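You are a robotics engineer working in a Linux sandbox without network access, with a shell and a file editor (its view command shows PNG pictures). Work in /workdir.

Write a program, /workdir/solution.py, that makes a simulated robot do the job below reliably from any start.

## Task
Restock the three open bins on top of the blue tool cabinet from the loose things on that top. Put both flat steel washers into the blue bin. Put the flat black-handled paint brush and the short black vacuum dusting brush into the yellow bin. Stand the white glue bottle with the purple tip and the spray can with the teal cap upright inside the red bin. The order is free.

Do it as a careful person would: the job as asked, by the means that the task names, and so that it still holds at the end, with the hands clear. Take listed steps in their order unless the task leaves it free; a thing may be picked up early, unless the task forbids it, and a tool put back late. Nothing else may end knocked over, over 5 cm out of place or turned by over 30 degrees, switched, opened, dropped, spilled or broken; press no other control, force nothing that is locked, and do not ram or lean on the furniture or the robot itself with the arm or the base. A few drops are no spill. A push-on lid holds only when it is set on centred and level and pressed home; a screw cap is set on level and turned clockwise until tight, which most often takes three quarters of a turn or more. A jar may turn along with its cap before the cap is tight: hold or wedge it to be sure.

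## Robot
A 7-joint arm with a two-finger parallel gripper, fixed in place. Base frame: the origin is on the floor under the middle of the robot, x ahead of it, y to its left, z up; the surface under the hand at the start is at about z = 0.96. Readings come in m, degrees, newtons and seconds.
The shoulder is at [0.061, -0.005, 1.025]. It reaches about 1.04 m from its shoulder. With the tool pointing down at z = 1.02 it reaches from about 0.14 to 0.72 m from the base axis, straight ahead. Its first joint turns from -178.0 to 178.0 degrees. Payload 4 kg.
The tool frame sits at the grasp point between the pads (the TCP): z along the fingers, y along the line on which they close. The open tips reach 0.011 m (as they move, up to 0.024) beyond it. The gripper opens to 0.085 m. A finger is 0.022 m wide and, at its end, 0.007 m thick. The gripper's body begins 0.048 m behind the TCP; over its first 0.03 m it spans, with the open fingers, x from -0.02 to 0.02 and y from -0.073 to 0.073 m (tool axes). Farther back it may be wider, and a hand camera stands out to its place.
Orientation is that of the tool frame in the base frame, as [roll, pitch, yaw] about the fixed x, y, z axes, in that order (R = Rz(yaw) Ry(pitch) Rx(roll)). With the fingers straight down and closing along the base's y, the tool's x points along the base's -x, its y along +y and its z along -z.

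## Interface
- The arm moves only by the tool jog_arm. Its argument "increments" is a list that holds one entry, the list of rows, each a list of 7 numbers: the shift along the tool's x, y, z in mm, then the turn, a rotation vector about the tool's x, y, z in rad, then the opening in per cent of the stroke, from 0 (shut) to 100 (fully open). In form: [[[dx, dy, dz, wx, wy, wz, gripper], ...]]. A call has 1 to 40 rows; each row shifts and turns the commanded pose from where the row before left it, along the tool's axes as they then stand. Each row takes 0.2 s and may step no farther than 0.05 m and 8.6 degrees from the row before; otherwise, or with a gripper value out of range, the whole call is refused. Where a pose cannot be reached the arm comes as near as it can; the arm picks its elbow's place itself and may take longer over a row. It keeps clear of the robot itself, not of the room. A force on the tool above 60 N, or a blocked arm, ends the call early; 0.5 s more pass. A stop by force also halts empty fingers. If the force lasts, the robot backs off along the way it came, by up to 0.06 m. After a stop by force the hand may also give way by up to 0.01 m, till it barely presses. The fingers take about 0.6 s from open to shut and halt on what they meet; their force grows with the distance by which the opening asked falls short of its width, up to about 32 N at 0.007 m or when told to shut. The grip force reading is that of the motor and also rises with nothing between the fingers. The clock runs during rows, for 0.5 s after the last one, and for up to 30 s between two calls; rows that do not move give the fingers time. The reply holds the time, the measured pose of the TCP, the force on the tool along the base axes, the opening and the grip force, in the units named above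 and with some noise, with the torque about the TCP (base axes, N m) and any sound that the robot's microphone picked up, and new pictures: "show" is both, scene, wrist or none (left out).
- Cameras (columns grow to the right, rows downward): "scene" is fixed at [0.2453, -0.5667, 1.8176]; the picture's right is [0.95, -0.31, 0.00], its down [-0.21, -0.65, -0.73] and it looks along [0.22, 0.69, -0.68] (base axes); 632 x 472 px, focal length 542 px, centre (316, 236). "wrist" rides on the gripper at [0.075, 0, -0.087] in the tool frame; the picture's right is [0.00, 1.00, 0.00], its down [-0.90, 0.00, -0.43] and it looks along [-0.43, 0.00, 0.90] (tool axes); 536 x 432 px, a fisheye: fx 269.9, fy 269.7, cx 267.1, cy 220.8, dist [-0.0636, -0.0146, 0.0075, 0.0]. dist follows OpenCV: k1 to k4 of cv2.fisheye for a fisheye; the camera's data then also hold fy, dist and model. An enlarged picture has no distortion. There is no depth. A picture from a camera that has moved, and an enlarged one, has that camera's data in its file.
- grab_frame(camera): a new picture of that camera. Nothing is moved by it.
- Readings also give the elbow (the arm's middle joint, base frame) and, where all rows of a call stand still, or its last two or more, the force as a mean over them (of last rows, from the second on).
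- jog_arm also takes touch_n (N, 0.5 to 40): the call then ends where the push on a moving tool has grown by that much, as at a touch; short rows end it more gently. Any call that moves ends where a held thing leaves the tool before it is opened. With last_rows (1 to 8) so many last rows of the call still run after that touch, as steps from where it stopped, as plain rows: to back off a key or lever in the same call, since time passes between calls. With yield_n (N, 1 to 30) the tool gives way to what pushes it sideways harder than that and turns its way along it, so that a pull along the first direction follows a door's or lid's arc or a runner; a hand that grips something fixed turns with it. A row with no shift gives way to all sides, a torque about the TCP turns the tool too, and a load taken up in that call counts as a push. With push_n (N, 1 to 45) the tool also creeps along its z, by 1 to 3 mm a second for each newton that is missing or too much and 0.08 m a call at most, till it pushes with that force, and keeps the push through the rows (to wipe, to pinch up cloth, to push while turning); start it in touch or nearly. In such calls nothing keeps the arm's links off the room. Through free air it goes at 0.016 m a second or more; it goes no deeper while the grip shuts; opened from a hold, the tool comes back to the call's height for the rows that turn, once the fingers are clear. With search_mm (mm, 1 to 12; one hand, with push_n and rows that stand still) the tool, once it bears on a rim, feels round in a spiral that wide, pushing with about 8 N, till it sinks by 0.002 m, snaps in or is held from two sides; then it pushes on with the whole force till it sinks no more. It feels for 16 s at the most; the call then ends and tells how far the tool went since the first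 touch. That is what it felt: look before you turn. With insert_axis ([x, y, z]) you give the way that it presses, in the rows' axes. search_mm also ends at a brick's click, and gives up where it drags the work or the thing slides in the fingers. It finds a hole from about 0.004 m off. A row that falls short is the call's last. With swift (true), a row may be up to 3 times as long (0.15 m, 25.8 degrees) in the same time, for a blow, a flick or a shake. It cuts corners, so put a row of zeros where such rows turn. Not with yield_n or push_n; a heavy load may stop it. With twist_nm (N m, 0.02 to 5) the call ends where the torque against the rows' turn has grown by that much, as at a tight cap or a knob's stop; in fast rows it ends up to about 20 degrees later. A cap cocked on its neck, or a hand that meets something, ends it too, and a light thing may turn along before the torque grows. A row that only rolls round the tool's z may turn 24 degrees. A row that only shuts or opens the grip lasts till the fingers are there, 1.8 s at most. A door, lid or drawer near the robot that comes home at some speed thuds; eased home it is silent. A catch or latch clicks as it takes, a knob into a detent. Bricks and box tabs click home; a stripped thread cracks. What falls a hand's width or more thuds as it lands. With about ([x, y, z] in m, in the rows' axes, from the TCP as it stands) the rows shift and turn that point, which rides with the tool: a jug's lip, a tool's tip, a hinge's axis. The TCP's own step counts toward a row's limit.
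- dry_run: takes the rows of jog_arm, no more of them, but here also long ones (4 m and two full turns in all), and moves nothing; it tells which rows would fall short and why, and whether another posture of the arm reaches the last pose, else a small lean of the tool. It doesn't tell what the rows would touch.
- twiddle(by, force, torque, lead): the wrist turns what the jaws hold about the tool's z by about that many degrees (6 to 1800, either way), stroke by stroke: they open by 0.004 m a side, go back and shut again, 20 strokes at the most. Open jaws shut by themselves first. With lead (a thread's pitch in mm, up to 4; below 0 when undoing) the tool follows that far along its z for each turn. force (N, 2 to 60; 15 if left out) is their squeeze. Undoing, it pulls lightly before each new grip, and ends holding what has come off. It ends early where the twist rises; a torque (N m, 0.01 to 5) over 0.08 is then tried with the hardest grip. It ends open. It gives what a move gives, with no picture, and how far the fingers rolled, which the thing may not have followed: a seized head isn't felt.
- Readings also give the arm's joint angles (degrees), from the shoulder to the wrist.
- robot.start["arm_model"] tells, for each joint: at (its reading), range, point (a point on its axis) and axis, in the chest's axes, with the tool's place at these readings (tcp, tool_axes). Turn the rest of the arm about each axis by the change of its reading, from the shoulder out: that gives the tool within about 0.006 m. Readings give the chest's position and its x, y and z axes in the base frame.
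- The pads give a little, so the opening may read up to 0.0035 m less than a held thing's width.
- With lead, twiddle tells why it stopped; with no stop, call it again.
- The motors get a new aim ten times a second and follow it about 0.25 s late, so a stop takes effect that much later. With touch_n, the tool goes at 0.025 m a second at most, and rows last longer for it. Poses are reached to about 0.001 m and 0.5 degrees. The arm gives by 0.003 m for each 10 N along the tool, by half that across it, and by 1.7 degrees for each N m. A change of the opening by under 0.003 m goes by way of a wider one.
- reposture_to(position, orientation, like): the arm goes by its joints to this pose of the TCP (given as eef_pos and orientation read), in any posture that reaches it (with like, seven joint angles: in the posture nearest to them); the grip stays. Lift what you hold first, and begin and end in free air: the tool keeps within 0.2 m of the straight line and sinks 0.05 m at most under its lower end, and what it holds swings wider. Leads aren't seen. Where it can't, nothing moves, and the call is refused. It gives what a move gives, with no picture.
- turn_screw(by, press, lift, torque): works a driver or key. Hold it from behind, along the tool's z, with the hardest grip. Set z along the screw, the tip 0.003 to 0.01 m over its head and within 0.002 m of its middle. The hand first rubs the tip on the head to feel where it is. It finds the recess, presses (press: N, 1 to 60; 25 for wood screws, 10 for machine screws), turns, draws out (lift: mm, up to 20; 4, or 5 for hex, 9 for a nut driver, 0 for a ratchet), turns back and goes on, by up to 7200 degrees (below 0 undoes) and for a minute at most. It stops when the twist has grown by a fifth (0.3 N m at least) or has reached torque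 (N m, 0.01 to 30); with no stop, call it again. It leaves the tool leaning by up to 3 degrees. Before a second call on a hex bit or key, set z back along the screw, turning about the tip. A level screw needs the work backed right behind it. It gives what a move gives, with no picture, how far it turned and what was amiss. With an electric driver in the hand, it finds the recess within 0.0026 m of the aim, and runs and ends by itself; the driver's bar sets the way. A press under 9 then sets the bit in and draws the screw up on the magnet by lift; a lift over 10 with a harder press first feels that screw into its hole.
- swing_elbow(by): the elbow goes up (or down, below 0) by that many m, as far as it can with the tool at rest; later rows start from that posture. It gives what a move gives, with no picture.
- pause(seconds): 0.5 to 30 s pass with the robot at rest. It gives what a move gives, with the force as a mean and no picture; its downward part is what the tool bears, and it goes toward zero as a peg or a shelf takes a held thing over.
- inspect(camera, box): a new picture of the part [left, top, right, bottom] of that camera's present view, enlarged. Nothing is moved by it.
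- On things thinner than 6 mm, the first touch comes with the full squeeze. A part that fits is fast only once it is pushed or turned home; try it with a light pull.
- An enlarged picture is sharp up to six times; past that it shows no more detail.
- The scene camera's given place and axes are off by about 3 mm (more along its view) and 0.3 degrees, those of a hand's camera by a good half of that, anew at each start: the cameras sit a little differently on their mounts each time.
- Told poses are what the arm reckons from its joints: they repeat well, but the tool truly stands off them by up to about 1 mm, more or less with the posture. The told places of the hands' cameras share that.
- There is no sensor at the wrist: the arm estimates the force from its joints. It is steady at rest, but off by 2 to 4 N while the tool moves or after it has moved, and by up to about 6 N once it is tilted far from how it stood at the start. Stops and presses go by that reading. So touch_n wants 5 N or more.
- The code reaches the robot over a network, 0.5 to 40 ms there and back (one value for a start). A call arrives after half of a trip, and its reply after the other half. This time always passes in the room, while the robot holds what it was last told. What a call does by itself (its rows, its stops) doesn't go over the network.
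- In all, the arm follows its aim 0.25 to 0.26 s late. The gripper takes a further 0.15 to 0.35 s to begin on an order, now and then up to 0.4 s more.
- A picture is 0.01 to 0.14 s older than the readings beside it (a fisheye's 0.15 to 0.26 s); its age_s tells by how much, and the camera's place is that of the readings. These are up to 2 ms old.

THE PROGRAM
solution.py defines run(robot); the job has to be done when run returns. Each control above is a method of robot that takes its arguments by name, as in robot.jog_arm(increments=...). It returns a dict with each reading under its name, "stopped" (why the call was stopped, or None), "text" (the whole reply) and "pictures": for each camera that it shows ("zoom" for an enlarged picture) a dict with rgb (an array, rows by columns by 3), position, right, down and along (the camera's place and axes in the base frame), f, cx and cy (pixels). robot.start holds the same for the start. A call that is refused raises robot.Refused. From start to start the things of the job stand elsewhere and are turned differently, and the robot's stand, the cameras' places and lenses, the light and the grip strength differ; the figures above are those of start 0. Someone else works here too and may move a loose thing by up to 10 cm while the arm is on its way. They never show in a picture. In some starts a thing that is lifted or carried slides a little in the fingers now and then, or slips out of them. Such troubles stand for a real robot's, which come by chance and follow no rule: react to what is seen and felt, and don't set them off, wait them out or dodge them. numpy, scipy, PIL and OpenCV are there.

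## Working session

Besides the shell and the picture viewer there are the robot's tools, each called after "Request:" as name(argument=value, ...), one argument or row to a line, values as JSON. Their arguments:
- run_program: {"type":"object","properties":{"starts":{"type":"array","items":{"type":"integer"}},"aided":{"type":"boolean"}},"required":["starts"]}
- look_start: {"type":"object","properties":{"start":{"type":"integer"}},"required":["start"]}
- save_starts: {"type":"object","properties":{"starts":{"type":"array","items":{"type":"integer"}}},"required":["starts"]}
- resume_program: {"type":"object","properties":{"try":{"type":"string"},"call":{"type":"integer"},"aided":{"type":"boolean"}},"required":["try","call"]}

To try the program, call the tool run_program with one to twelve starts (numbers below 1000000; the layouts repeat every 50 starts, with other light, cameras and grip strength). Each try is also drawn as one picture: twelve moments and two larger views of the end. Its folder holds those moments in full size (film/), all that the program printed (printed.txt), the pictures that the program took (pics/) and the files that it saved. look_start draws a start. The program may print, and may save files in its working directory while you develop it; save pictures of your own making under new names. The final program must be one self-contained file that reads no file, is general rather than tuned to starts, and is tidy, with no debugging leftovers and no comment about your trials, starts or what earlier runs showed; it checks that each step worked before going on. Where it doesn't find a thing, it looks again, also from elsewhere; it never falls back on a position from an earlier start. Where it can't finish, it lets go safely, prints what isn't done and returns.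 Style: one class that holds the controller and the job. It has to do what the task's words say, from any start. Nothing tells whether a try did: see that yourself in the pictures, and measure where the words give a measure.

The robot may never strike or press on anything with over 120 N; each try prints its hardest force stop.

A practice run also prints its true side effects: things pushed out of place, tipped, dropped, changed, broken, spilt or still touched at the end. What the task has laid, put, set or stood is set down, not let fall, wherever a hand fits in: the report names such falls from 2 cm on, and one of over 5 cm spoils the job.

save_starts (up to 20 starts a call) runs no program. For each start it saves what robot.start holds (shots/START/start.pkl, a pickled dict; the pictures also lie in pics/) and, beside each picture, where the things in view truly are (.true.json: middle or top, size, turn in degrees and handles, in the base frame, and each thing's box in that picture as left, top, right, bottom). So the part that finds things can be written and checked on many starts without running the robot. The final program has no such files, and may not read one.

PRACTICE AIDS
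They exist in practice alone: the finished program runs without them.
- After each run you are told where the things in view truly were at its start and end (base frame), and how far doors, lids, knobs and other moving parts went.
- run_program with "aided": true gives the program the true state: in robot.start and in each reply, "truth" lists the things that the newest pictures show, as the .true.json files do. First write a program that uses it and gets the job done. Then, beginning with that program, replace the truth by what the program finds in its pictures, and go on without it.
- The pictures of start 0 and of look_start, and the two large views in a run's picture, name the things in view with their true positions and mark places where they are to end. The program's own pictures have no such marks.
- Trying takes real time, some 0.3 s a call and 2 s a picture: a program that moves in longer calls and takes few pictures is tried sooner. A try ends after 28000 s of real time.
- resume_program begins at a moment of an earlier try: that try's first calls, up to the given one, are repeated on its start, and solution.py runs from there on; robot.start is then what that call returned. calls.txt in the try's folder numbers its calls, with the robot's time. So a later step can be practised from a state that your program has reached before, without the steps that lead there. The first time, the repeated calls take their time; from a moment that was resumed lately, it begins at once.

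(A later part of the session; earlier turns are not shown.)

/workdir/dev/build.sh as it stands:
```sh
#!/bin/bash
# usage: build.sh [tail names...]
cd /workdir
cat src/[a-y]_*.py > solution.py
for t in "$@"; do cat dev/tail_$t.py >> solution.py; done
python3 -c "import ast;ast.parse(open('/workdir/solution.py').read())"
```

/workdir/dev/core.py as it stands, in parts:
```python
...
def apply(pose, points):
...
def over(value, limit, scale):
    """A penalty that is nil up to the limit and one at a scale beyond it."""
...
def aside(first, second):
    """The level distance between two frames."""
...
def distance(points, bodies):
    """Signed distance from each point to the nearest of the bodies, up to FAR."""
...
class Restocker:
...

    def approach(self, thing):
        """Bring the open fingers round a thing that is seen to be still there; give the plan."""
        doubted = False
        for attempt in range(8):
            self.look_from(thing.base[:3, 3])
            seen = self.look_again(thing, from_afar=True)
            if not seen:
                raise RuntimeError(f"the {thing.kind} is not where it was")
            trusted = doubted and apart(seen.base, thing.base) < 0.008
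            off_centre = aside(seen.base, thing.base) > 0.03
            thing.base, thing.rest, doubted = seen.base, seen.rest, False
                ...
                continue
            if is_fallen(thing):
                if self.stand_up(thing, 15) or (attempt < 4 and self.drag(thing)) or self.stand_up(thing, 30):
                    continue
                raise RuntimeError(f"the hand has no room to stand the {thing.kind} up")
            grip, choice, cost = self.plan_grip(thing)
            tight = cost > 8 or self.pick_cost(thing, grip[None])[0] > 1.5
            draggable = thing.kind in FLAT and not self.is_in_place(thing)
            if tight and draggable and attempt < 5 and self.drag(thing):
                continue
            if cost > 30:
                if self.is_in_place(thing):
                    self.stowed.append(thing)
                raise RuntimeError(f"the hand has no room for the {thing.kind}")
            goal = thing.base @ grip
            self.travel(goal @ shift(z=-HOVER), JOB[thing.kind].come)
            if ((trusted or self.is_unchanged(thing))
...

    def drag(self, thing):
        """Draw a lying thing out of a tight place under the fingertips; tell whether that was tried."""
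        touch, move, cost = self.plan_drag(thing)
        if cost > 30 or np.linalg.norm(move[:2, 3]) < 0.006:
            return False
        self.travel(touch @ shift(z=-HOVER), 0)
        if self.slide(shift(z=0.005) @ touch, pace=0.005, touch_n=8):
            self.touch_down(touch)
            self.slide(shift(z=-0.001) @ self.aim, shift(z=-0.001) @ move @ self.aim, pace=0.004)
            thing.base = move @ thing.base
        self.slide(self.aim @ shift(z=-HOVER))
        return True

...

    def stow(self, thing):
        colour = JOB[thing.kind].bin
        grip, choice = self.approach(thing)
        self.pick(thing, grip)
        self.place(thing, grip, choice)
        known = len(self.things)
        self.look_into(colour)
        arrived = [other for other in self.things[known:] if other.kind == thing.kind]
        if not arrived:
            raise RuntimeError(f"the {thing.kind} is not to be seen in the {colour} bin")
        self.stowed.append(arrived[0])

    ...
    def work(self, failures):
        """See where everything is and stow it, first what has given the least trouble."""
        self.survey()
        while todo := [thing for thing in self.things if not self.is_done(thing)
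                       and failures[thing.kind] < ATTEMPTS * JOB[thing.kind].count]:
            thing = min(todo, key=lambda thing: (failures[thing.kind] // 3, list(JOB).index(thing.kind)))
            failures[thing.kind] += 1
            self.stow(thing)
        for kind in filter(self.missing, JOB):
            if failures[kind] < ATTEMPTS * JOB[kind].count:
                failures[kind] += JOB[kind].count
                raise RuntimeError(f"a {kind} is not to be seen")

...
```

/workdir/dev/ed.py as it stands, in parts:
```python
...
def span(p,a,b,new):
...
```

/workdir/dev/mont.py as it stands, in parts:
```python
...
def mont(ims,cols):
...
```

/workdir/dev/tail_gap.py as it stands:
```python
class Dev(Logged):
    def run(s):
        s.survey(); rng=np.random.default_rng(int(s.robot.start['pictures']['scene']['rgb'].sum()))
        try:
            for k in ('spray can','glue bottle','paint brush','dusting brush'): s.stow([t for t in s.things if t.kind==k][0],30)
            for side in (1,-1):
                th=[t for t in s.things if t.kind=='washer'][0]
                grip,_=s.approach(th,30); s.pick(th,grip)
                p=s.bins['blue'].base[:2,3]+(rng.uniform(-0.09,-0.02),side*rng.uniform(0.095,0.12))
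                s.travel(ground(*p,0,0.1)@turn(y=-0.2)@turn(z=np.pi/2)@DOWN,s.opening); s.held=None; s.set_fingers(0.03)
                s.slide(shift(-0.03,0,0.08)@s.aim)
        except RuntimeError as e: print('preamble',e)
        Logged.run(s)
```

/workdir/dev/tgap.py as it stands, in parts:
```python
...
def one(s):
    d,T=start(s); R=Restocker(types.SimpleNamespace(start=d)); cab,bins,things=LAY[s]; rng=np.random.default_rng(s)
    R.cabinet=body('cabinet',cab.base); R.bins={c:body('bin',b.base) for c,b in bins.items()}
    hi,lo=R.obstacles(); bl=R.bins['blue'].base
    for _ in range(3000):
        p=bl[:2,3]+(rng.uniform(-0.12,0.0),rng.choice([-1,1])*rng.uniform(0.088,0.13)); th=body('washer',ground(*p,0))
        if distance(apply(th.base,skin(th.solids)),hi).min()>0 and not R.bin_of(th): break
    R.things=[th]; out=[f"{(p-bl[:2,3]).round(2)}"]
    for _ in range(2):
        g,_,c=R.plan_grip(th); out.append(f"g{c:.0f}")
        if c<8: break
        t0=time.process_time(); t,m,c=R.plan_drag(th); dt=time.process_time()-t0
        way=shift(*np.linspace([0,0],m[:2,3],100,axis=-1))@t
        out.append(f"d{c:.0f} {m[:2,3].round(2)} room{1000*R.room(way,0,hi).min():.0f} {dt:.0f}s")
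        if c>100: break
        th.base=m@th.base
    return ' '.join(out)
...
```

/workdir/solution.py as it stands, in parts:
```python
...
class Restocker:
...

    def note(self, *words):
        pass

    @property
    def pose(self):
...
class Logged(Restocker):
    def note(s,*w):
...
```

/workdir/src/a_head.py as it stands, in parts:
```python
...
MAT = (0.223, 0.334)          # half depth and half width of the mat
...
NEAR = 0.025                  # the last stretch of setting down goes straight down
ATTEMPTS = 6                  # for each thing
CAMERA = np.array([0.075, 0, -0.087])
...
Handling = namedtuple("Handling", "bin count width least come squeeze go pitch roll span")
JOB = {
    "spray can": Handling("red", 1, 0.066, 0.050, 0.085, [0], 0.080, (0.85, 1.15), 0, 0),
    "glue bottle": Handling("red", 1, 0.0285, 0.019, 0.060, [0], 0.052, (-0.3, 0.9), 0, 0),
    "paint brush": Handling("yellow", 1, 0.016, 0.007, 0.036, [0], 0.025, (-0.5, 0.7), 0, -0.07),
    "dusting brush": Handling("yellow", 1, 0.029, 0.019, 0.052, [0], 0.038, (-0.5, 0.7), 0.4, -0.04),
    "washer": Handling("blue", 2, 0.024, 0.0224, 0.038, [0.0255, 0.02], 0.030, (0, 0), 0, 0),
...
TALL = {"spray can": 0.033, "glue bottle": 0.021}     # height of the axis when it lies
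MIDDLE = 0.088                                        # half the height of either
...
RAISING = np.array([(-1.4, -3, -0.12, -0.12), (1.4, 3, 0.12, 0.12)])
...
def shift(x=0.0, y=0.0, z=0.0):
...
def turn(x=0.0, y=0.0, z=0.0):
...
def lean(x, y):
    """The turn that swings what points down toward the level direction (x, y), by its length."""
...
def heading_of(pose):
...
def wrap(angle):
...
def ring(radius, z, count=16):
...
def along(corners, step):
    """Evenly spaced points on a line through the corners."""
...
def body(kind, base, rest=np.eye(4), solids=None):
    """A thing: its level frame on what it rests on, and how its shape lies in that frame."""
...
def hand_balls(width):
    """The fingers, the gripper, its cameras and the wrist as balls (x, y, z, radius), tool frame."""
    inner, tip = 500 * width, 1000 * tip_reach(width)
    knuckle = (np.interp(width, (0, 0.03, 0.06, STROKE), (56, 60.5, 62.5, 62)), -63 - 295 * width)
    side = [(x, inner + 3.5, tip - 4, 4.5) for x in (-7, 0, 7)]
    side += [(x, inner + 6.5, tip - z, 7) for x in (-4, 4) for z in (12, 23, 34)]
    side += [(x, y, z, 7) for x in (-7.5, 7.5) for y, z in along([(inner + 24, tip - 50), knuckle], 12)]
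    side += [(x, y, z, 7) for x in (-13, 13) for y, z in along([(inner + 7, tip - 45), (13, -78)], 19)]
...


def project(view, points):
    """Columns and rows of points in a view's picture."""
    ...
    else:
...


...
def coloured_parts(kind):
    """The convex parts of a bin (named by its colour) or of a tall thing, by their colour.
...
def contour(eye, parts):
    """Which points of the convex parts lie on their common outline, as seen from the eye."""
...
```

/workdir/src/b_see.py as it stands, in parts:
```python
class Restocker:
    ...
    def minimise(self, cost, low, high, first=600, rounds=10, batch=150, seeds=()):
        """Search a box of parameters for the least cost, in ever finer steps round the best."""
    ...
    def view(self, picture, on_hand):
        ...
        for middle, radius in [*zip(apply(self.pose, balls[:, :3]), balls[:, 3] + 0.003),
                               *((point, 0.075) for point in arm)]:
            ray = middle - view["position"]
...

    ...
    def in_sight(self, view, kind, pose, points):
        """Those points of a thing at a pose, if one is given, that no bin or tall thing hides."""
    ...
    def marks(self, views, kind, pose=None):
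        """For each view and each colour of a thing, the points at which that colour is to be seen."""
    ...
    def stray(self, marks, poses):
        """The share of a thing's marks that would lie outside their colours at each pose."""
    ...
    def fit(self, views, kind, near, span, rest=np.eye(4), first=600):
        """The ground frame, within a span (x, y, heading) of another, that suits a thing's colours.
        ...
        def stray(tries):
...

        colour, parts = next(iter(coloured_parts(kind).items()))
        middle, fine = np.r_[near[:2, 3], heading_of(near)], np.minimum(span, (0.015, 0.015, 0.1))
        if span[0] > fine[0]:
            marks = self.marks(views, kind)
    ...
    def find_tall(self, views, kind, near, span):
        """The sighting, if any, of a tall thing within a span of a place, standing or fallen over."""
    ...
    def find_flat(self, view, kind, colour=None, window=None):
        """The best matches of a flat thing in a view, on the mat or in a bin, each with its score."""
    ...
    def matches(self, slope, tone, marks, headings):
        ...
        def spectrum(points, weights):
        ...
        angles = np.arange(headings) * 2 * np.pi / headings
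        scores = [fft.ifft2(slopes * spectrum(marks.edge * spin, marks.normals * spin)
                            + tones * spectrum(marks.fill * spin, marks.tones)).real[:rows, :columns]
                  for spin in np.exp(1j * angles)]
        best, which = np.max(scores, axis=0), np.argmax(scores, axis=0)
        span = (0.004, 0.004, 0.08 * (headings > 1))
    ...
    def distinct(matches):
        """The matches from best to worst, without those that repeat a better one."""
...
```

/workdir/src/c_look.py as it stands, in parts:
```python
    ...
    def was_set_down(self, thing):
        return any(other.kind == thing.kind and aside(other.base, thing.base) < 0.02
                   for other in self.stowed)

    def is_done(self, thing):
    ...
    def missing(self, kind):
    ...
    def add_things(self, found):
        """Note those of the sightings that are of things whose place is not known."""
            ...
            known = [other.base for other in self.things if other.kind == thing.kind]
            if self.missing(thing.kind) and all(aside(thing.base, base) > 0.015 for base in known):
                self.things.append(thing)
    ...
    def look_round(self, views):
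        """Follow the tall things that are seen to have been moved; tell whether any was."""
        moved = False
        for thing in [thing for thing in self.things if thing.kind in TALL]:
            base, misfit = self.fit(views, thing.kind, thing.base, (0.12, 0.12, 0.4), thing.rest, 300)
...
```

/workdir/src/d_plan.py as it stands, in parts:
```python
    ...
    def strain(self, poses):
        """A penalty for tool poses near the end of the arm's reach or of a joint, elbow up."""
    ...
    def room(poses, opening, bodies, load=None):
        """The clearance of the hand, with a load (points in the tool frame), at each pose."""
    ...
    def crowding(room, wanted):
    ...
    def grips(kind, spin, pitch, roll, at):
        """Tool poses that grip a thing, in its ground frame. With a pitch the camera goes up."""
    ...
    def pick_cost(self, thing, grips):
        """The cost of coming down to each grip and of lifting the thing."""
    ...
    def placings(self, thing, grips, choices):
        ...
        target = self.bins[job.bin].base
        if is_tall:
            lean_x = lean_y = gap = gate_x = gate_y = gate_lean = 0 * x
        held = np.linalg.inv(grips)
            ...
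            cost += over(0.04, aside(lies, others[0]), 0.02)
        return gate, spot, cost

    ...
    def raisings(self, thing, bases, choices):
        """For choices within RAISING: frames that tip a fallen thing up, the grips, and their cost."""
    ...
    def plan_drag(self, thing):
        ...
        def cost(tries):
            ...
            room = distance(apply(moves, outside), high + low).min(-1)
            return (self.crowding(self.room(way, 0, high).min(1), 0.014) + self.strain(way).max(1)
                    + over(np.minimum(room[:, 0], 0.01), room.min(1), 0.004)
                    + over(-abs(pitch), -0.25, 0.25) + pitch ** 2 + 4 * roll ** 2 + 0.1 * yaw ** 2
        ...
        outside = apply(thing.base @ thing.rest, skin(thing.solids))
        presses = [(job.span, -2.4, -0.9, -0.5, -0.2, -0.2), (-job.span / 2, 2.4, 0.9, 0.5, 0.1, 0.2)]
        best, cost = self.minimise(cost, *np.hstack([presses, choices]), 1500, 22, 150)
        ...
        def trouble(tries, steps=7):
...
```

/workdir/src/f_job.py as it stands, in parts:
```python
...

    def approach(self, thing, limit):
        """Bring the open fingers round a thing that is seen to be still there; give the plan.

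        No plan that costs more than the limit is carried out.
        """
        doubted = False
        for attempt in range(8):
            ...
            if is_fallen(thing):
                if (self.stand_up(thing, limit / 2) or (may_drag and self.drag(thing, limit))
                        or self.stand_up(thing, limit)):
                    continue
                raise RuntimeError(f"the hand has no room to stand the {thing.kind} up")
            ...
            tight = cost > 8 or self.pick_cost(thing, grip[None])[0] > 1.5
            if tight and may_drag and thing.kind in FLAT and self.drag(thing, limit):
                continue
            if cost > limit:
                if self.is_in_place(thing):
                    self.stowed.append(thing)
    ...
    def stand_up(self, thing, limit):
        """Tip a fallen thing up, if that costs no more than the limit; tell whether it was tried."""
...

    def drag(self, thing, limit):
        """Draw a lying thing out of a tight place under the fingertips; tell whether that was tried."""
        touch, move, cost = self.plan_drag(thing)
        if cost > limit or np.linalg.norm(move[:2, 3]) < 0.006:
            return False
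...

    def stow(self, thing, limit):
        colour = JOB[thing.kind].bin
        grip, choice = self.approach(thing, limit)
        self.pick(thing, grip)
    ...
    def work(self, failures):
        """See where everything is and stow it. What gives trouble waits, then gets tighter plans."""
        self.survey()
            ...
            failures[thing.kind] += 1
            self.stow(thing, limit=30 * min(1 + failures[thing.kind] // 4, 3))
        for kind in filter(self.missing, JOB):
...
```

```bash
cd /workdir; for a in "170 447" "194 438" "199 425"; do set -- $a; echo == $1; sed -n "$2,$(($2+9))p" runs/035_start$1/notes.txt | grep jog_arm | sed -E 's/q \[[^]]*\]//; s/jog_arm//' | cut -c1-170; done; cd dev; cat > showc.py <<'EOF'
import pickle,cv2,numpy as np,sys
from mont import mont
s,l=pickle.load(open('/workdir/runs/'+sys.argv[1]+'/log.pkl','rb'))
ims=[]
for n in sys.argv[2:]:
    for p in l[int(n)-1][2]['pictures'].values(): ims.append(cv2.resize(p['rgb'][...,::-1],(536,420)))
cv2.imwrite('/workdir/dev/v.png',mont(ims,2))
EOF
```

```text
== 170
#207  17  t 325.4 [0.6496, 0.1245, 1.0462] [171.5, -0.2, 89.8] F [-1.2, 2.3, 0.3] w 0.0 19.5   
#208  14 {'touch_n': 8} t 328.7 [0.6591, 0.125, 0.9922] [171.5, -0.2, 89.8] F [-0.1, 2.0, -2.2] w 0.0 19.3   
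#209  9 {'touch_n': 6} t 330.7 [0.6593, 0.1252, 0.9885] [171.5, -0.1, 89.8] F [0.5, 1.6, 0.0] w 0.0 19.1  stopped in row 8: the force on the tool changed by as much as wa
#210  3  t 331.9 [0.6592, 0.1254, 0.9896] [171.5, -0.2, 89.8] F [1.2, 1.7, 0.2] w 0.0 19.0   
#211  7 {'touch_n': 6} t 333.5 [0.6593, 0.1255, 0.9883] [171.5, -0.1, 89.8] F [1.2, 0.8, -0.6] w 0.0 19.3  stopped in row 5: the force on the tool changed by as much as w
#212  40  t 342.0 [0.505, 0.126, 0.9878] [171.5, -0.2, 89.8] F [0.7, 1.1, -1.5] w 0.0 19.3   
#213  10  t 344.5 [0.4734, 0.1257, 0.9879] [171.6, -0.2, 89.8] F [0.6, 0.6, 0.0] w 0.0 19.3   
#214  6  t 346.2 [0.4648, 0.1262, 1.0472] [171.5, -0.2, 89.7] F [-1.0, 2.2, -0.2] w 0.0 19.4   
== 194
#206  16  t 318.2 [0.7089, -0.1197, 1.0468] [-176.4, -8.2, -91.0] F [-0.2, -0.5, -1.2] w 0.0 27.4   
#207  14 {'touch_n': 8} t 321.5 [0.7121, -0.1286, 0.993] [-176.5, -8.2, -91.0] F [-1.0, -0.1, -0.8] w 0.0 27.2   
#208  9 {'touch_n': 6} t 323.4 [0.7123, -0.1285, 0.9907] [-176.3, -8.0, -91.0] F [-0.9, 0.0, -0.1] w 0.0 27.4  stopped in row 7: the force on the tool changed by as much 
#209  3  t 324.5 [0.7125, -0.1282, 0.9915] [-176.7, -8.4, -90.9] F [-0.3, -0.1, -0.5] w 0.0 27.2   
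#210  8 {'touch_n': 6} t 326.2 [0.7119, -0.1284, 0.9905] [-176.8, -8.3, -90.9] F [-0.3, -0.1, -0.6] w 0.0 27.2  stopped in row 6: the force on the tool changed by as much
#211  40  t 334.7 [0.5561, -0.122, 0.991] [-176.7, -8.3, -91.0] F [0.4, -0.1, -0.7] w 0.0 26.7   
#212  13  t 337.8 [0.5117, -0.1199, 0.9915] [-176.7, -8.3, -91.0] F [0.8, 0.1, -0.5] w 0.0 27.6   
#213  6  t 339.5 [0.5079, -0.1119, 1.0512] [-176.7, -8.4, -90.9] F [0.1, -0.4, -2.6] w 0.0 27.4   
== 199
#201  17  t 311.9 [0.6775, -0.0729, 1.0469] [-179.0, -9.1, -92.6] F [-0.3, -0.1, 0.8] w 0.0 24.7   
#202  14 {'touch_n': 8} t 315.2 [0.6776, -0.0829, 0.9932] [-179.0, -9.1, -92.6] F [1.3, 0.4, 0.2] w 0.0 24.9   
#203  9 {'touch_n': 6} t 317.3 [0.6787, -0.0829, 0.9893] [-178.7, -8.8, -92.6] F [0.2, 0.7, 0.2] w 0.0 25.1  stopped in row 8: the force on the tool changed by as much as
#204  3  t 318.4 [0.6785, -0.0825, 0.9905] [-178.7, -8.8, -92.6] F [0.1, 0.9, -0.2] w 0.0 24.7   
#205  7 {'touch_n': 6} t 320.0 [0.6793, -0.0824, 0.9892] [-178.6, -8.5, -92.7] F [0.6, -0.3, -0.3] w 0.0 24.9  stopped in row 6: the force on the tool changed by as much 
#206  40  t 328.6 [0.5269, -0.071, 0.9888] [-178.8, -8.3, -92.7] F [1.1, 0.0, 2.1] w 0.0 25.0   
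#207  6  t 330.3 [0.5119, -0.0698, 0.9886] [-178.8, -8.3, -92.7] F [1.3, -1.2, 4.2] w 0.0 25.1   
#208  6  t 332.0 [0.5103, -0.0614, 1.0471] [-178.5, -8.6, -92.6] F [1.3, -0.4, -2.2] w 0.0 25.0   
```

```bash
cd /workdir; grep -h -E "\] drag (washer|paint|dust)" runs/02[2-5]_*/notes.txt runs/03[1-3]_*/notes.txt | awk '{print substr($3,1,1) $NF}' | sort | tr '\n' ' '; echo; grep -h -E "\] plan " runs/02[2-5]_*/notes.txt runs/03[1-3]_*/notes.txt | awk '$NF>4{print substr($3,1,1) $NF}' | sort | tr '\n' ' '
cat > /tmp/e6.py <<'EOF'
import sys; sys.path.insert(0,'dev'); from ed import *
f='src/f_job.py'
sub(f,'''    def approach(self, thing, limit):
        """Bring the open fingers round a thing that is seen to be still there; give the plan.

        No plan that costs more than the limit is carried out.
        """
''','''    def approach(self, thing):
        """Bring the open fingers round a thing that is seen to be still there; give the plan."""
''')
sub(f,'''                if (self.stand_up(thing, limit / 2) or (may_drag and self.drag(thing, limit))
                        or self.stand_up(thing, limit)):
''','''                if (self.stand_up(thing, WORST / 2) or (may_drag and self.drag(thing))
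                        or self.stand_up(thing, WORST)):
''')
sub(f,"self.drag(thing, limit):","self.drag(thing):")
sub(f,"            if cost > limit:\n                if self.is_in","            if cost > WORST:\n                if self.is_in")
sub(f,'def drag(self, thing, limit):','def drag(self, thing):')
sub(f,'if cost > limit or np.linalg.norm(move','if cost > WORST or np.linalg.norm(move')
sub(f,'def stow(self, thing, limit):','def stow(self, thing):')
sub(f,'self.approach(thing, limit)','self.approach(thing)')
sub(f,'stow it. What gives trouble waits, then gets tighter plans.','stow it, first what has given the least trouble.')
sub(f,'self.stow(thing, limit=30 * min(1 + failures[thing.kind] // 4, 3))','self.stow(thing)')
sub('src/a_head.py','''ATTEMPTS = 6 ''','''WORST = 30                    # a plan that costs more is too tight to be carried out
ATTEMPTS = 6 ''')
sub('src/d_plan.py',"return (self.crowding(self.room(way, 0, high).min(1), 0.014) + self.strain(way).max(1)\n","return (self.crowding(self.room(way, 0, high).min(1) - 0.005, 0.01)\n                    + self.strain(way).max(1)\n")
sub('src/d_plan.py',"[(job.span, -2.4, -0.9, -0.5, -0.2, -0.2), (-job.span / 2, 2.4, 0.9, 0.5, 0.1, 0.2)]","[(job.span, -2.4, -0.9, -0.9, -0.2, -0.2), (-job.span / 2, 2.4, 0.9, 0.9, 0.1, 0.2)]")
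for t in ('fall','wash','gap'):
    p=f'/workdir/dev/tail_{t}.py'; s=open(p).read().replace(',30)',')'); open(p,'w').write(s)
EOF
python3 /tmp/e6.py; dev/build.sh log; cd dev; sed -i 's/if c>100/if c>30/' tgap.py; python3 tgap.py 2>&1 | tail -18 | cut -c1-200
```

```text
p0.062 p0.066 p0.073 p0.094 p0.098 p2.656 p3.376 p3.654 p69.117 w0.062 w0.063 w0.065 w0.068 w0.069 w0.07 w0.07 w0.07 w0.072 w0.077 w0.083 w0.141 w0.184 w0.193 w0.249 w0.253 w0.411 w0.451 w0.472 w0.494 w0.744 w1.751 w2.31 w4.383 
p117.63 p148.94 p150.03 p151.67 p16.14 p234.13 p4.12 p5.13 p6.2 p7.81 p72.61 s112.37 s68.22 s71.22 w12.27 w15.04 w15.16 w17.29 w27.43 w30.79 w48.37 w5.36 w51.02 w8.11 [-0.04  0.09] g94 d21 [-0.13  0.04] room4 5s g0
[-0.06  0.09] g208 d5 [-0.1   0.02] room10 5s g0
[-0.09 -0.12] g45 d7 [-0.09  0.05] room7 5s g0
[-0.11 -0.12] g9 d1 [-0.05  0.01] room14 5s g0
[-0.01  0.13] g308 d136 [-0.19 -0.  ] room-3 6s
[-0.02 -0.11] g208 d102 [-0.2   0.02] room-3 6s
[-0.06  0.1 ] g67 d7 [-0.12  0.02] room7 5s g0
[-0.04  0.12] g92 d22 [-0.1  -0.01] room6 5s g1
[-0.08 -0.1 ] g101 d4 [-0.13 -0.06] room10 5s g0
[-0.02  0.11] g122 d81 [-0.2   0.02] room-1 6s
[-0.01 -0.12] g313 d313 [-0.2  -0.01] room-10 5s
[-0.1   0.11] g79 d2 [-0.07  0.02] room12 5s g0
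[-0.09  0.1 ] g15 d4 [-0.07  0.  ] room12 5s g0
[-0.09  0.09] g167 d77 [-0.1   0.04] room-1 5s
[-0.02  0.12] g49 d80 [-0.2   0.02] room-1 5s
[-0.11  0.11] g39 d0 [-0.05 -0.  ] room15 5s g0
```

```bash
cd /workdir; sed -i 's/rng.uniform(-0.09,-0.02)/rng.uniform(-0.09,-0.06)/' dev/tail_gap.py; dev/build.sh log gap; tail -16 solution.py | cut -c1-160
```

```text
Dev=Logged


class Dev(Logged):
    def run(s):
        s.survey(); rng=np.random.default_rng(int(s.robot.start['pictures']['scene']['rgb'].sum()))
        try:
            for k in ('spray can','glue bottle','paint brush','dusting brush'): s.stow([t for t in s.things if t.kind==k][0])
            for side in (1,-1):
                th=[t for t in s.things if t.kind=='washer'][0]
                grip,_=s.approach(th); s.pick(th,grip)
                p=s.bins['blue'].base[:2,3]+(rng.uniform(-0.09,-0.06),side*rng.uniform(0.095,0.12))
                s.travel(ground(*p,0,0.1)@turn(y=-0.2)@turn(z=np.pi/2)@DOWN,s.opening); s.held=None; s.set_fingers(0.03)
                s.slide(shift(-0.03,0,0.08)@s.aim)
        except RuntimeError as e: print('preamble',e)
        Logged.run(s)
```

Request:
run_program(
  starts=[184,194,199],
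  aided=true,
)

```text
start 184: the program ran to its end; ended at 411 s after 299 calls; force stops 0; side effects: washer was dropped, not set down; washer was let fall 14 cm into its place; picture: runs/036_start184/film.png
truly, at the start (base frame, m): washer middle [0.531, 0.092, 0.961], turned 89.0 degrees; parts bin middle [0.757, 0.03, 1.022], turned -90.0 degrees; washer middle [0.546, 0.057, 0.961], turned -15.0 degrees; black-handled paint brush middle [0.631, 0.15, 0.966], turned -90.0 degrees; parts bin middle [0.757, 0.25, 1.022], turned -90.0 degrees; black dusting brush attachment middle [0.558, 0.252, 0.979], turned -87.0 degrees; glue bottle middle [0.573, -0.1, 1.047], turned 140.0 degrees; parts bin top [0.749, -0.183, 0.964], turned 177.0 degrees; contact cleaner can middle [0.61, -0.21, 1.041], turned 114.0 degrees; lid middle [0.61, -0.21, 1.113], turned 114.0 degrees
truly, at the end (base frame, m): washer middle [0.736, 0.051, 0.967], turned -92.0 degrees; parts bin middle [0.757, 0.03, 1.022], turned -90.0 degrees; washer middle [0.719, 0.04, 0.965], turned 122.0 degrees; black-handled paint brush middle [0.743, 0.259, 0.97], turned -70.0 degrees; parts bin middle [0.757, 0.25, 1.022], turned -90.0 degrees; black dusting brush attachment middle [0.73, 0.276, 0.987], turned -66.0 degrees; glue bottle middle [0.737, -0.126, 1.051], turned 127.0 degrees; parts bin top [0.749, -0.183, 0.964], turned 177.0 degrees; contact cleaner can middle [0.748, -0.227, 1.045], turned 76.0 degrees; lid middle [0.748, -0.227, 1.117], turned 76.0 degrees; toothbrush middle [0.755, 0.208, 0.972], turned 0.0 degrees; top tool cabinet drawer middle [0.558, 0.03, 0.841], slid to 0.0 (shut 0.0, open 0.375); parts bin middle [0.749, -0.183, 1.022], turned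 177.0 degrees
truly, parts that move: top tool cabinet drawer slides from 0 (shut) to 375 (open) mm: 0 at the start, 0 to 0 on the way, 0 at the end; second tool cabinet drawer slides from 0 (shut) to 375 (open) mm: 0 at the start, 0 to 0 on the way, 0 at the end
preamble the paint brush slipped out of the fingers
Looking again: the washer slipped out of the fingers.
Looking again: the washer slipped out of the fingers.

start 194: the program ran to its end; ended at 479 s after 298 calls; force stops 0; side effects: none; picture: runs/036_start194/film.png
truly, at the start (base frame, m): washer middle [0.49, 0.052, 0.961], turned -57.0 degrees; parts bin middle [0.757, -0.02, 1.022], turned -90.0 degrees; washer middle [0.49, -0.068, 0.961], turned -43.0 degrees; black-handled paint brush middle [0.631, 0.1, 0.966], turned -90.0 degrees; parts bin middle [0.757, 0.2, 1.022], turned -90.0 degrees; black dusting brush attachment middle [0.558, 0.202, 0.979], turned -87.0 degrees; glue bottle middle [0.583, -0.021, 1.047], turned -83.0 degrees; contact cleaner can middle [0.566, -0.154, 1.041], turned 146.0 degrees; lid middle [0.566, -0.154, 1.113], turned 146.0 degrees
truly, at the end (base frame, m): washer middle [0.706, -0.055, 0.965], turned 24.0 degrees; parts bin middle [0.752, -0.021, 1.022], turned -90.0 degrees; washer middle [0.743, -0.035, 0.965], turned 3.0 degrees; black-handled paint brush middle [0.749, 0.191, 0.97], turned -95.0 degrees; parts bin middle [0.757, 0.2, 1.022], turned -90.0 degrees; black dusting brush attachment middle [0.764, 0.229, 0.983], turned -70.0 degrees; glue bottle middle [0.703, -0.223, 1.051], turned -136.0 degrees; contact cleaner can middle [0.803, -0.237, 1.045], turned -165.0 degrees; lid middle [0.803, -0.237, 1.117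], turned -165.0 degrees; toothbrush middle [0.755, 0.157, 0.972], turned 0.0 degrees; top tool cabinet drawer middle [0.558, -0.02, 0.841], slid to 0.0 (shut 0.0, open 0.375); parts bin middle [0.757, -0.24, 1.022], turned -90.0 degrees
truly, parts that move: top tool cabinet drawer slides from 0 (shut) to 375 (open) mm: 0 at the start, 0 to 0 on the way, 0 at the end; second tool cabinet drawer slides from 0 (shut) to 375 (open) mm: 0 at the start, 0 to 0 on the way, 0 at the end; third tool cabinet drawer slides from 0 (shut) to 375 (open) mm: 0 at the start, 0 to 0 on the way, 0 at the end
Looking again: there is no free way for the hand.

start 199: the program ran to its end; ended at 344 s after 225 calls; force stops 0; side effects: none; picture: runs/036_start199/film.png
truly, at the start (base frame, m): washer middle [0.431, 0.138, 0.961], turned 165.0 degrees; parts bin middle [0.707, 0.03, 1.022], turned -90.0 degrees; washer middle [0.434, 0.042, 0.961], turned 172.0 degrees; black-handled paint brush middle [0.581, 0.15, 0.966], turned -90.0 degrees; parts bin middle [0.707, 0.25, 1.022], turned -90.0 degrees; black dusting brush attachment middle [0.508, 0.252, 0.979], turned -87.0 degrees; glue bottle middle [0.479, -0.062, 1.047], turned -83.0 degrees; parts bin top [0.707, -0.19, 0.964], turned -90.0 degrees; contact cleaner can middle [0.453, -0.214, 1.041], turned 81.0 degrees; lid middle [0.453, -0.214, 1.113], turned 81.0 degrees
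truly, at the end (base frame, m): washer middle [0.661, 0.031, 0.965], turned -178.0 degrees; parts bin middle [0.707, 0.03, 1.022], turned -90.0 degrees; washer middle [0.7, 0.043, 0.965], turned -156.0 degrees; black-handled paint brush middle [0.695, 0.25, 0.97], turned -90.0 degrees; parts bin middle [0.707, 0.25, 1.022], turned -90.0 degrees; black dusting brush attachment middle [0.689, 0.268, 0.995], turned -48.0 degrees; glue bottle middle [0.655, -0.178, 1.051], turned -53.0 degrees; parts bin top [0.707, -0.19, 0.964], turned -90.0 degrees; contact cleaner can middle [0.756, -0.193, 1.045], turned 85.0 degrees; lid middle [0.756, -0.193, 1.117], turned 85.0 degrees; top tool cabinet drawer middle [0.508, 0.03, 0.841], slid to 0.0 (shut 0.0, open 0.375); parts bin middle [0.707, -0.19, 1.022], turned -90.0 degrees
truly, parts that move: top tool cabinet drawer slides from 0 (shut) to 375 (open) mm: 0 at the start, 0 to 0 on the way, 0 at the end; second tool cabinet drawer slides from 0 (shut) to 375 (open) mm: 0 at the start, 0 to 0 on the way, 0 at the end; third tool cabinet drawer slides from 0 (shut) to 375 (open) mm: 0 at the start, 0 to 0 on the way, 0 at the end
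preamble the spray can slid in the fingers
Looking again: there is no free way for the hand.
```

```bash
cd /workdir; grep -B8 "TROUBLE there is no" runs/036_start194/notes.txt | sed -E 's/q \[[^]]*\]//; s/jog_arm//' | cut -c1-170;  grep -E "drag washer" runs/036_start194/notes.txt | cut -c1-150; python3 dev/ev.py '036_*' 2>&1 | sed -E 's/#[0-9]+ paint slid [^;]*w2[89];?//' | cut -c1-600
cat > /tmp/e7.py <<'EOF'
import sys; sys.path.insert(0,'dev'); from ed import *
sub('src/c_look.py','''        return any(other.kind == thing.kind and aside(other.base, thing.base) < 0.02
                   for other in self.stowed)
''','''        slack = 0.01 if thing.kind == "washer" else 0.02
        return any(other.kind == thing.kind and aside(other.base, thing.base) < slack
                   for other in self.stowed)
''')
sub('src/c_look.py',"aside(thing.base, base) > 0.015","aside(thing.base, base) > 0.011")
span('src/d_plan.py',"        if is_tall:\n            cost += self.crowding(distance","        return gate, spot, cost",'''        depth = np.sign(target[:2, 0] @ outward) * (np.linalg.inv(target) @ lies)[:, 0, 3]
        if is_tall:     # the first of two goes to the far end, out of the way of the second
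            cost += self.crowding(distance(apply(spot, load), high).min(-1), 0.024)
            cost += 0 if others else over(0.045, depth, 0.01)
        elif thing.kind == "washer":
            cost += over(0.06, aside(lies, others[0]), 0.02) if others else over(0.03, depth, 0.03)
''')
EOF
python3 /tmp/e7.py; dev/build.sh log
```

```text
    [49] round spray can 0.086 0.072 0.217 0.002
    [49] round glue bottle 0.055 0.054 0.122 0.0
#203 inspect {'camera': 'wrist', 'box': [169, 122, 364, 317]}
    [49] flat washer None [0.99, 0.15]
    [49] again washer [0.684, -0.12, 0.96] 0.001
    [51] plan washer [-1.791, 0.0, 0.0, 0.0, -0.014, -0.005, -0.785, 0.113, -0.113, 0.006, 0.01, -0.042, 0.296] 156.65
    [57] drag washer [0.0, 1.763, -0.156, 0.9, -0.109, -0.01, -2.628, 0.0] 5.479
    [58] way [-0.014, 0.011, 0.01, -0.049, 0.0, 0.003, 0.008, 0.214] 19.44
    [58] TROUBLE there is no free way for the hand
    [57] drag washer [0.0, 1.763, -0.156, 0.9, -0.109, -0.01, -2.628, 0.0] 5.479
    [70] drag washer [0.0, -1.411, 0.103, -0.716, -0.09, -0.004, -1.707, 0.0] 3.352
    [83] drag washer [0.0, 1.441, 0.09, 0.654, -0.118, 0.009, -0.054, 0.0] 3.126
== 036_start184 grip 41: #104 paint slid [0, 1, 3] tilt 0>4 d55 w18; #105 heard: thud; #105 paint fell [-23, -12, -28] tilt 4>0 d157 w0; #225 washer slid [-1, -2, 2] tilt 0>0 d22 w24; #270 heard: thud; #270 washer fell [206, -44, -25] tilt 0>7 d237 w18
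== 036_start194 grip 34: #152 washer fell [-8, -2, -76] tilt 11>0 d23 w30; #170 washer fell [2, 0, -78] tilt 12>0 d23 w30; #292 bin moved [-5, -1, 0] tilt 0>0 d66 w30
== 036_start199 grip 31: #46 can slid [-22, 0, 22] tilt 0>0 d71 w65; 
```

```bash
cd /workdir; cat > dev/final.sh <<'EOF'
#!/bin/bash
cd /workdir
cat src/[a-y]_*.py | python3 -c "
import sys,re
s=sys.stdin.read()
s=s.replace('    def note(self, *words):\n        pass\n\n','')
s=re.sub(r'^ *self\.note\(.*\n','',s,flags=re.M)
open('solution.py','w').write(s)
import ast; ast.parse(s); assert 'note(' not in s
"
EOF
chmod +x dev/final.sh; dev/final.sh; wc solution.py; for m in pyflakes pycodestyle black flake8 pylint; do python3 -c "import $m" 2>/dev/null && echo has $m; done; awk 'length>100{print FILENAME":"FNR": "length}' solution.py | wc -l; awk 'length>100 && !/self.note/{print FILENAME":"FNR": "$0}' src/*.py | cut -c5-150
```

```text
 1322  8265 69855 solution.py
43
a_head.py:55: # The can is taken aslant, to reach its body below the push-on cap. A washer is squeezed only lightly,
a_head.py:62:     "dusting brush": Handling("yellow", 1, 0.029, 0.019, 0.052, [0], 0.038, (-0.5, 0.7), 0.4, -0.04),
a_head.py:76: # The choices in setting down, lowest and highest: x and y in the bin, the tool's yaw, its added lean
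a_head.py:144:     return np.stack([x, y, z, *leaning, azimuth + wrap(heading_of(lean(*-leaning) @ pose) - azimuth)], -1)
a_head.py:155:     """Ways of the tool, with the poses added by which it comes to their start and leaves their end."""
a_head.py:249:     """The fingers, the gripper, its cameras and the wrist as balls (x, y, z, radius), tool frame."""
a_head.py:254:     side += [(x, y, z, 7) for x in (-7.5, 7.5) for y, z in along([(inner + 24, tip - 50), knuckle], 12)]
a_head.py:255:     side += [(x, y, z, 7) for x in (-13, 13) for y, z in along([(inner + 7, tip - 45), (13, -78)], 19)]
a_head.py:257:              (-39, 10, -91, 9), (84, 7, -90, 8), (91, 7, -103, 8), (71, 7, -96, 8), (78, 7, -109, 8),
a_head.py:304:         return {"teal": [np.vstack(cap)], "label": [ring(0.031, z, 12) for z in (0.008, 0.05, 0.09)]}
a_head.py:353:         ferrule = [(0.057, -0.021), (0.057, 0.021), (0.0305, 0.021), (0.0305, -0.021), (0.057, -0.021)]
b_see.py:45:             cv2.circle(hidden, (round(view["cx"]), round(view["cy"])), round(0.97 * view["f"]), 0, -1)
b_see.py:48:         arm = along([self.shoulder - (0, 0, 0.3), self.shoulder, self.reading["elbow"], *forearm], 0.03)
b_see.py:60:         """By how many pixels points lie outside a colour (inside: below 0; hidden: not a number)."""
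b_see.py:82:         """For each view and each colour of a thing, the points at which that colour is to be seen."""
b_see.py:122:             edges = [self.in_sight(view, kind, pose, np.vstack(parts)[contour(view["position"], placed)])
b_see.py:124:             middle, cost = self.minimise(misfit, middle - reach, middle + reach, 80, 5, 30, [middle])
b_see.py:159:         """The sighting, if any, of a tall thing within a span of a place, standing or fallen over."""
b_see.py:196:         """The best matches of a flat thing in a view, on the mat or in a bin, each with its score."""
b_see.py:208:         if kind == "dusting brush" and not colour:      # black on black: its fine detail gives it away
b_see.py:242:                 boxes.append(body("contents", frame @ shift(x / 1000, y / 1000) @ turn(z=np.radians(angle)),
b_see.py:248:         """The few places (x, y, heading) where a stencil suits a drawing's slopes and tones best."""
b_see.py:272:                             + tones * spectrum(marks.fill * spin, marks.tones)).real[:rows, :columns]
c_look.py:2:         return self.view(self.robot.grab_frame(camera=camera)["pictures"][camera], camera == "wrist")
c_look.py:72:         """Wide and close views from a row of places across the top, a little different each time."""
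c_look.py:84:         """Look over the top and into the bins, and from further places while something is missing."""
c_look.py:94:                 self.add_things(self.find_tall(wide, kind, self.cabinet.base, MAT) if kind in TALL else
c_look.py:95:                                 self.distinct(sum((self.find_flat(view, kind) for view in close), [])))
c_look.py:112:         gaps = [self.stray([(view, colour, self.in_sight(view, colour, pose, back)) for view in views],
c_look.py:134:             base, misfit = self.fit(views, thing.kind, thing.base, (0.12, 0.12, 0.4), thing.rest, 300)
d_plan.py:37:         return room if load is None else np.minimum(room, distance(apply(poses, load), bodies).min(-1))
d_plan.py:124:         """For choices within RAISING: frames that tip a fallen thing up, the grips, and their cost."""
d_plan.py:127:         frames = (bases[..., None, :, :] @ shift(share * x - MIDDLE, share * y) @ turn(z=share * swing)
d_plan.py:153:             grips = self.grips(thing.kind, spin + choices[:, 0], 0.3 * job.pitch[1], 0, choices[:, 1])
d_plan.py:176:         presses = [(job.span, -2.4, -0.9, -0.9, -0.2, -0.2), (-job.span / 2, 2.4, 0.9, 0.9, 0.1, 0.2)]
e_move.py:12:         return (JOB[kind].least < self.reading["gripper_width"] and self.reading["finger_force"] > 1.5
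e_move.py:44:         return all(self.jog(poses[first:first + 40], **options) for first in range(0, len(poses), 40))
e_move.py:67:         """Bring the arm back into one plane, before its drifting elbow winds a joint to its stop."""
f_job.py:42:         """Tip a fallen thing up, if that costs no more than the limit; tell whether it was tried."""
f_job.py:43:         choice, cost = self.minimise(lambda tries: self.raisings(thing, thing.base, tries)[2], *RAISING)
f_job.py:60:         """Draw a lying thing out of a tight place under the fingertips; tell whether that was tried."""
f_job.py:93:         """How far the can, if it is held, has slid down in the fingers: its cap then looks smaller."""
f_job.py:160:             thing = min(todo, key=lambda thing: (failures[thing.kind] // 3, list(JOB).index(thing.kind)))
```

```bash
cd /workdir; cp -r src /tmp/src_before_tidy; cat > /tmp/e8.py <<'EOF'
import sys; sys.path.insert(0,'dev'); from ed import *
a='src/a_head.py'
sub(a,'''# The can is taken aslant, to reach its body below the push-on cap. A washer is squeezed only lightly,
# or it springs''','''# The can is taken aslant, to reach its body below the push-on cap. A washer is squeezed lightly,
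# or it springs''')
span(a,'JOB = {','TINTS =','''JOB = {
    "spray can": Handling("red", 1, 0.066, 0.05, 0.085, [0], 0.08, (0.85, 1.15), 0, 0),
    "glue bottle": Handling("red", 1, 0.0285, 0.019, 0.06, [0], 0.052, (-0.3, 0.9), 0, 0),
    "paint brush": Handling("yellow", 1, 0.016, 0.007, 0.036, [0], 0.025, (-0.5, 0.7), 0, -0.07),
    "dusting brush": Handling("yellow", 1, 0.029, 0.019, 0.052, [0], 0.038, (-0.5, 0.7), 0.4,
                              -0.04),
    "washer": Handling("blue", 2, 0.024, 0.0224, 0.038, [0.0255, 0.02], 0.03, (0, 0), 0, 0),
}
''')
sub(a,'''the tool's yaw, its added lean
# in x and y, the gap left below, and the shift in x and y and the outward lean above the bin.''','''the tool's yaw, its added
# lean in x and y, the gap left below, and the shift in x and y and the outward lean above the bin.''')
sub(a,'''    return np.stack([x, y, z, *leaning, azimuth + wrap(heading_of(lean(*-leaning) @ pose) - azimuth)], -1)''',
'''    yaw = azimuth + wrap(heading_of(lean(*-leaning) @ pose) - azimuth)
    return np.stack([x, y, z, *leaning, yaw], -1)''')
sub(a,"Ways of the tool, with the poses added by which it comes to their start and leaves their end.","Ways of the tool, with the poses by which it comes to their start and leaves their end.")
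sub(a,"The fingers, the gripper, its cameras and the wrist as balls (x, y, z, radius), tool frame.","Fingers, gripper, cameras and wrist as balls (x, y, z, radius) in the tool frame.")
span(a,'    side = [(x, inner + 3.5','def project','''    finger = [(x, inner + 3.5, tip - 4, 4.5) for x in (-7, 0, 7)]
    finger += [(x, inner + 6.5, tip - z, 7) for x in (-4, 4) for z in (12, 23, 34)]
    outer_link = along([(inner + 24, tip - 50), knuckle], 12)
    inner_link = along([(inner + 7, tip - 45), (13, -78)], 19)
    links = [(x, y, z, 7) for x in (-7.5, 7.5) for y, z in outer_link]
    links += [(x, y, z, 7) for x in (-13, 13) for y, z in inner_link]
    palm = [(0, 12, -63, 16), (0, 27, -83, 17),
            (-47, 10, -91, 9), (-47, 10, -112, 10), (-39, 10, -91, 9)]
    cameras = [(84, 7, -90, 8), (91, 7, -103, 8), (71, 7, -96, 8), (78, 7, -109, 8),
               (64, 34, -152, 14), (64, 12, -152, 14), (44, 34, -152, 14)]
    wrist = [(*point, 8) for point in ring(30, -110, 14)]
    wrist += [(58, 0, -112, 7), (45, 0, -118, 7), (0, 0, -310, 50)]
    wrist += [(0, 0, z, 39) for z in (-138, -160, -190, -220, -250, -280)]
    side = np.array(finger + links + palm + cameras)
    return np.vstack([side, side * (1, -1, 1, 1), wrist]) / 1000


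''')
sub(a,'''        return {"teal": [np.vstack(cap)], "label": [ring(0.031, z, 12) for z in (0.008, 0.05, 0.09)]}''',
'''        return {"teal": [np.vstack(cap)],
                "label": [ring(0.031, z, 12) for z in (0.008, 0.05, 0.09)]}''')
sub(a,"ferrule = [(0.057, -0.021), (0.057, 0.021), (0.0305, 0.021), (0.0305, -0.021), (0.057, -0.021)]",
"ferrule = [(0.057, -0.021), (0.057, 0.021), (0.0305, 0.021), (0.0305, -0.021),\n                   (0.057, -0.021)]")
b='src/b_see.py'
sub(b,'''            cv2.circle(hidden, (round(view["cx"]), round(view["cy"])), round(0.97 * view["f"]), 0, -1)''',
'''            centre = round(view["cx"]), round(view["cy"])
            cv2.circle(hidden, centre, round(0.97 * view["f"]), 0, -1)''')
sub(b,'''        arm = along([self.shoulder - (0, 0, 0.3), self.shoulder, self.reading["elbow"], *forearm], 0.03)''',
'''        arm = [self.shoulder - (0, 0, 0.3), self.shoulder, self.reading["elbow"], *forearm]''')
sub(b,"for point in arm)]:","for point in along(arm, 0.03))]:")
sub(b,"(inside: below 0; hidden: not a number)","(inside: below 0; hidden: NaN)")
sub(b,"the points at which that colour is to be seen","the points where that colour should show")
sub(b,'''            edges = [self.in_sight(view, kind, pose, np.vstack(parts)[contour(view["position"], placed)])
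                     for view in views]
            middle, cost = self.minimise(misfit, middle - reach, middle + reach, 80, 5, 30, [middle])''',
'''            edges = [self.in_sight(view, kind, pose, cloud[contour(view["position"], placed)])
                     for view in views]
            low, high = middle - reach, middle + reach
            middle, cost = self.minimise(misfit, low, high, 80, 5, 30, [middle])''')
sub(b,'''        colour, parts = next(iter(coloured_parts(kind).items()))
''','''        colour, parts = next(iter(coloured_parts(kind).items()))
        cloud = np.vstack(parts)
''')
sub(b,"standing or fallen over.","standing or fallen.")
sub(b,"in a view, on the mat or in a bin, each with its score.","in a view, on the mat or in a bin, with their scores.")
sub(b,"      # black on black: its fine detail gives it away","  # black on black, told by its fine detail")
sub(b,'''                boxes.append(body("contents", frame @ shift(x / 1000, y / 1000) @ turn(z=np.radians(angle)),
                                  solids=[(0, 0, 0.02, length / 2000, width / 2000, 0.02, 0)]))''',
'''                base = frame @ shift(x / 1000, y / 1000) @ turn(z=np.radians(angle))
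                box = (0, 0, 0.02, length / 2000, width / 2000, 0.02, 0)
                boxes.append(body("contents", base, solids=[box]))''')
sub(b,"The few places (x, y, heading) where a stencil suits a drawing's slopes and tones best.","The places (x, y, heading) where a stencil best suits a drawing's slopes and tones.")
sub(b,'''        scores = [fft.ifft2(slopes * spectrum(marks.edge * spin, marks.normals * spin)
                            + tones * spectrum(marks.fill * spin, marks.tones)).real[:rows, :columns]
                  for spin in np.exp(1j * angles)]
''','''        spectra = (slopes * spectrum(marks.edge * spin, marks.normals * spin)
                   + tones * spectrum(marks.fill * spin, marks.tones)
                   for spin in np.exp(1j * angles))
        scores = [fft.ifft2(product).real[:rows, :columns] for product in spectra]
''')
c='src/c_look.py'
sub(c,'''        return self.view(self.robot.grab_frame(camera=camera)["pictures"][camera], camera == "wrist")''',
'''        reply = self.robot.grab_frame(camera=camera)
        return self.view(reply["pictures"][camera], camera == "wrist")''')
sub(c,"from a row of places across the top, a little different each time.","from a row of places across the top, shifted a little each time.")
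sub(c,"Look over the top and into the bins, and from further places while something is missing.","Look over the top and into the bins, and from elsewhere while something is missing.")
sub(c,'''                self.add_things(self.find_tall(wide, kind, self.cabinet.base, MAT) if kind in TALL else
                                self.distinct(sum((self.find_flat(view, kind) for view in close), [])))
''','''                if kind in TALL:
                    self.add_things(self.find_tall(wide, kind, self.cabinet.base, MAT))
                else:
                    found = [thing for view in close for thing in self.find_flat(view, kind)]
                    self.add_things(self.distinct(found))
''')
sub(c,'''        gaps = [self.stray([(view, colour, self.in_sight(view, colour, pose, back)) for view in views],
                           pose) for pose in ends]''','''        gaps = [self.stray([(view, colour, self.in_sight(view, colour, pose, back))
                            for view in views], pose) for pose in ends]''')
sub(c,'''            base, misfit = self.fit(views, thing.kind, thing.base, (0.12, 0.12, 0.4), thing.rest, 300)''',
'''            base, misfit = self.fit(views, thing.kind, thing.base, span, thing.rest, first=300)''')
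sub(c,"        moved = False\n","        moved, span = False, (0.12, 0.12, 0.4)\n")
d='src/d_plan.py'
sub(d,'''        return room if load is None else np.minimum(room, distance(apply(poses, load), bodies).min(-1))''',
'''        if load is None:
            return room
        return np.minimum(room, distance(apply(poses, load), bodies).min(-1))''')
sub(d,"frames that tip a fallen thing up, the grips, and their cost.","frames that tip a fallen thing up, grips, and their cost.")
sub(d,'''        frames = (bases[..., None, :, :] @ shift(share * x - MIDDLE, share * y) @ turn(z=share * swing)
                  @ turn(y=-share * np.pi / 2) @ shift(MIDDLE) @ thing.rest)''','''        frames = (bases[..., None, :, :] @ shift(share * x - MIDDLE, share * y)
                  @ turn(z=share * swing) @ turn(y=-share * np.pi / 2) @ shift(MIDDLE) @ thing.rest)''')
sub(d,'''            grips = self.grips(thing.kind, spin + choices[:, 0], 0.3 * job.pitch[1], 0, choices[:, 1])
            return (3 * self.pick_cost(thing, np.linalg.inv(thing.base) @ bases @ grips)
                    + 200 * choices[:, 1] ** 2)
''','''            yaw, at = choices.T
            poses = bases @ self.grips(thing.kind, spin + yaw, 0.3 * job.pitch[1], 0, at)
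            return 3 * self.pick_cost(thing, np.linalg.inv(thing.base) @ poses) + 200 * at ** 2
''')
sub(d,"(job.span, -2.4, -0.9, -0.9, -0.2, -0.2), (-job","(job.span, -2.4, -0.9, -0.9, -0.2, -0.2),\n                   (-job")
e='src/e_move.py'
sub(e,'''self.reading["gripper_width"] and self.reading["finger_force"] > 1.5
''','''self.reading["gripper_width"]
                and self.reading["finger_force"] > 1.5
''')
sub(e,"**options) for first in range(0, len(poses), 40))","**options)\n                   for first in range(0, len(poses), 40))")
sub(e,"Bring the arm back into one plane, before its drifting elbow winds a joint to its stop.","Bring the arm back into one plane before its elbow's drift winds a joint to its stop.")
f='src/f_job.py'
sub(f,"Tip a fallen thing up, if that costs no more than the limit; tell whether it was tried.","Tip a fallen thing up unless that costs over the limit; tell whether it was tried.")
sub(f,'''        choice, cost = self.minimise(lambda tries: self.raisings(thing, thing.base, tries)[2], *RAISING)''',
'''        choice, cost = self.minimise(lambda tries: self.raisings(thing, thing.base, tries)[2],
                                     *RAISING)''')
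sub(f,"Draw a lying thing out of a tight place under the fingertips; tell whether that was tried.","Draw a lying thing into the open under the fingertips; tell whether it was tried.")
sub(f,"How far the can, if it is held, has slid down in the fingers: its cap then looks smaller.","How far a held can has slid down in the fingers: its cap then looks smaller.")
sub(f,'''            thing = min(todo, key=lambda thing: (failures[thing.kind] // 3, list(JOB).index(thing.kind)))''',
'''            todo.sort(key=lambda thing: list(JOB).index(thing.kind))
            thing = min(todo, key=lambda thing: failures[thing.kind] // 3)''')
EOF
python3 /tmp/e8.py; dev/final.sh; awk 'length>100{print FNR": "$0}' solution.py | cut -c1-140; python3 - <<'EOF'
import ast,re,collections
s=open('/workdir/solution.py').read(); t=ast.parse(s)
w=collections.Counter(re.findall(r'\w+',s))
for n in ast.walk(t):
    if isinstance(n,ast.FunctionDef):
        if w[n.name]<2: print('unused def',n.name)
        st={x.id for x in ast.walk(n) if isinstance(x,ast.Name) and isinstance(x.ctx,ast.Store)}|{a.arg for a in n.args.args}
        ld={x.id for x in ast.walk(n) if isinstance(x,ast.Name) and isinstance(x.ctx,ast.Load)}
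        if st-ld-{'_'}: print(n.name,st-ld-{'_'})
for n in t.body:
    if isinstance(n,ast.Assign) and w[n.targets[0].id]<2: print('unused',n.targets[0].id)
EOF
dev/build.sh log
```

```text
unused def __init__
place {'cost'}
unused BIN_HEIGHT
```

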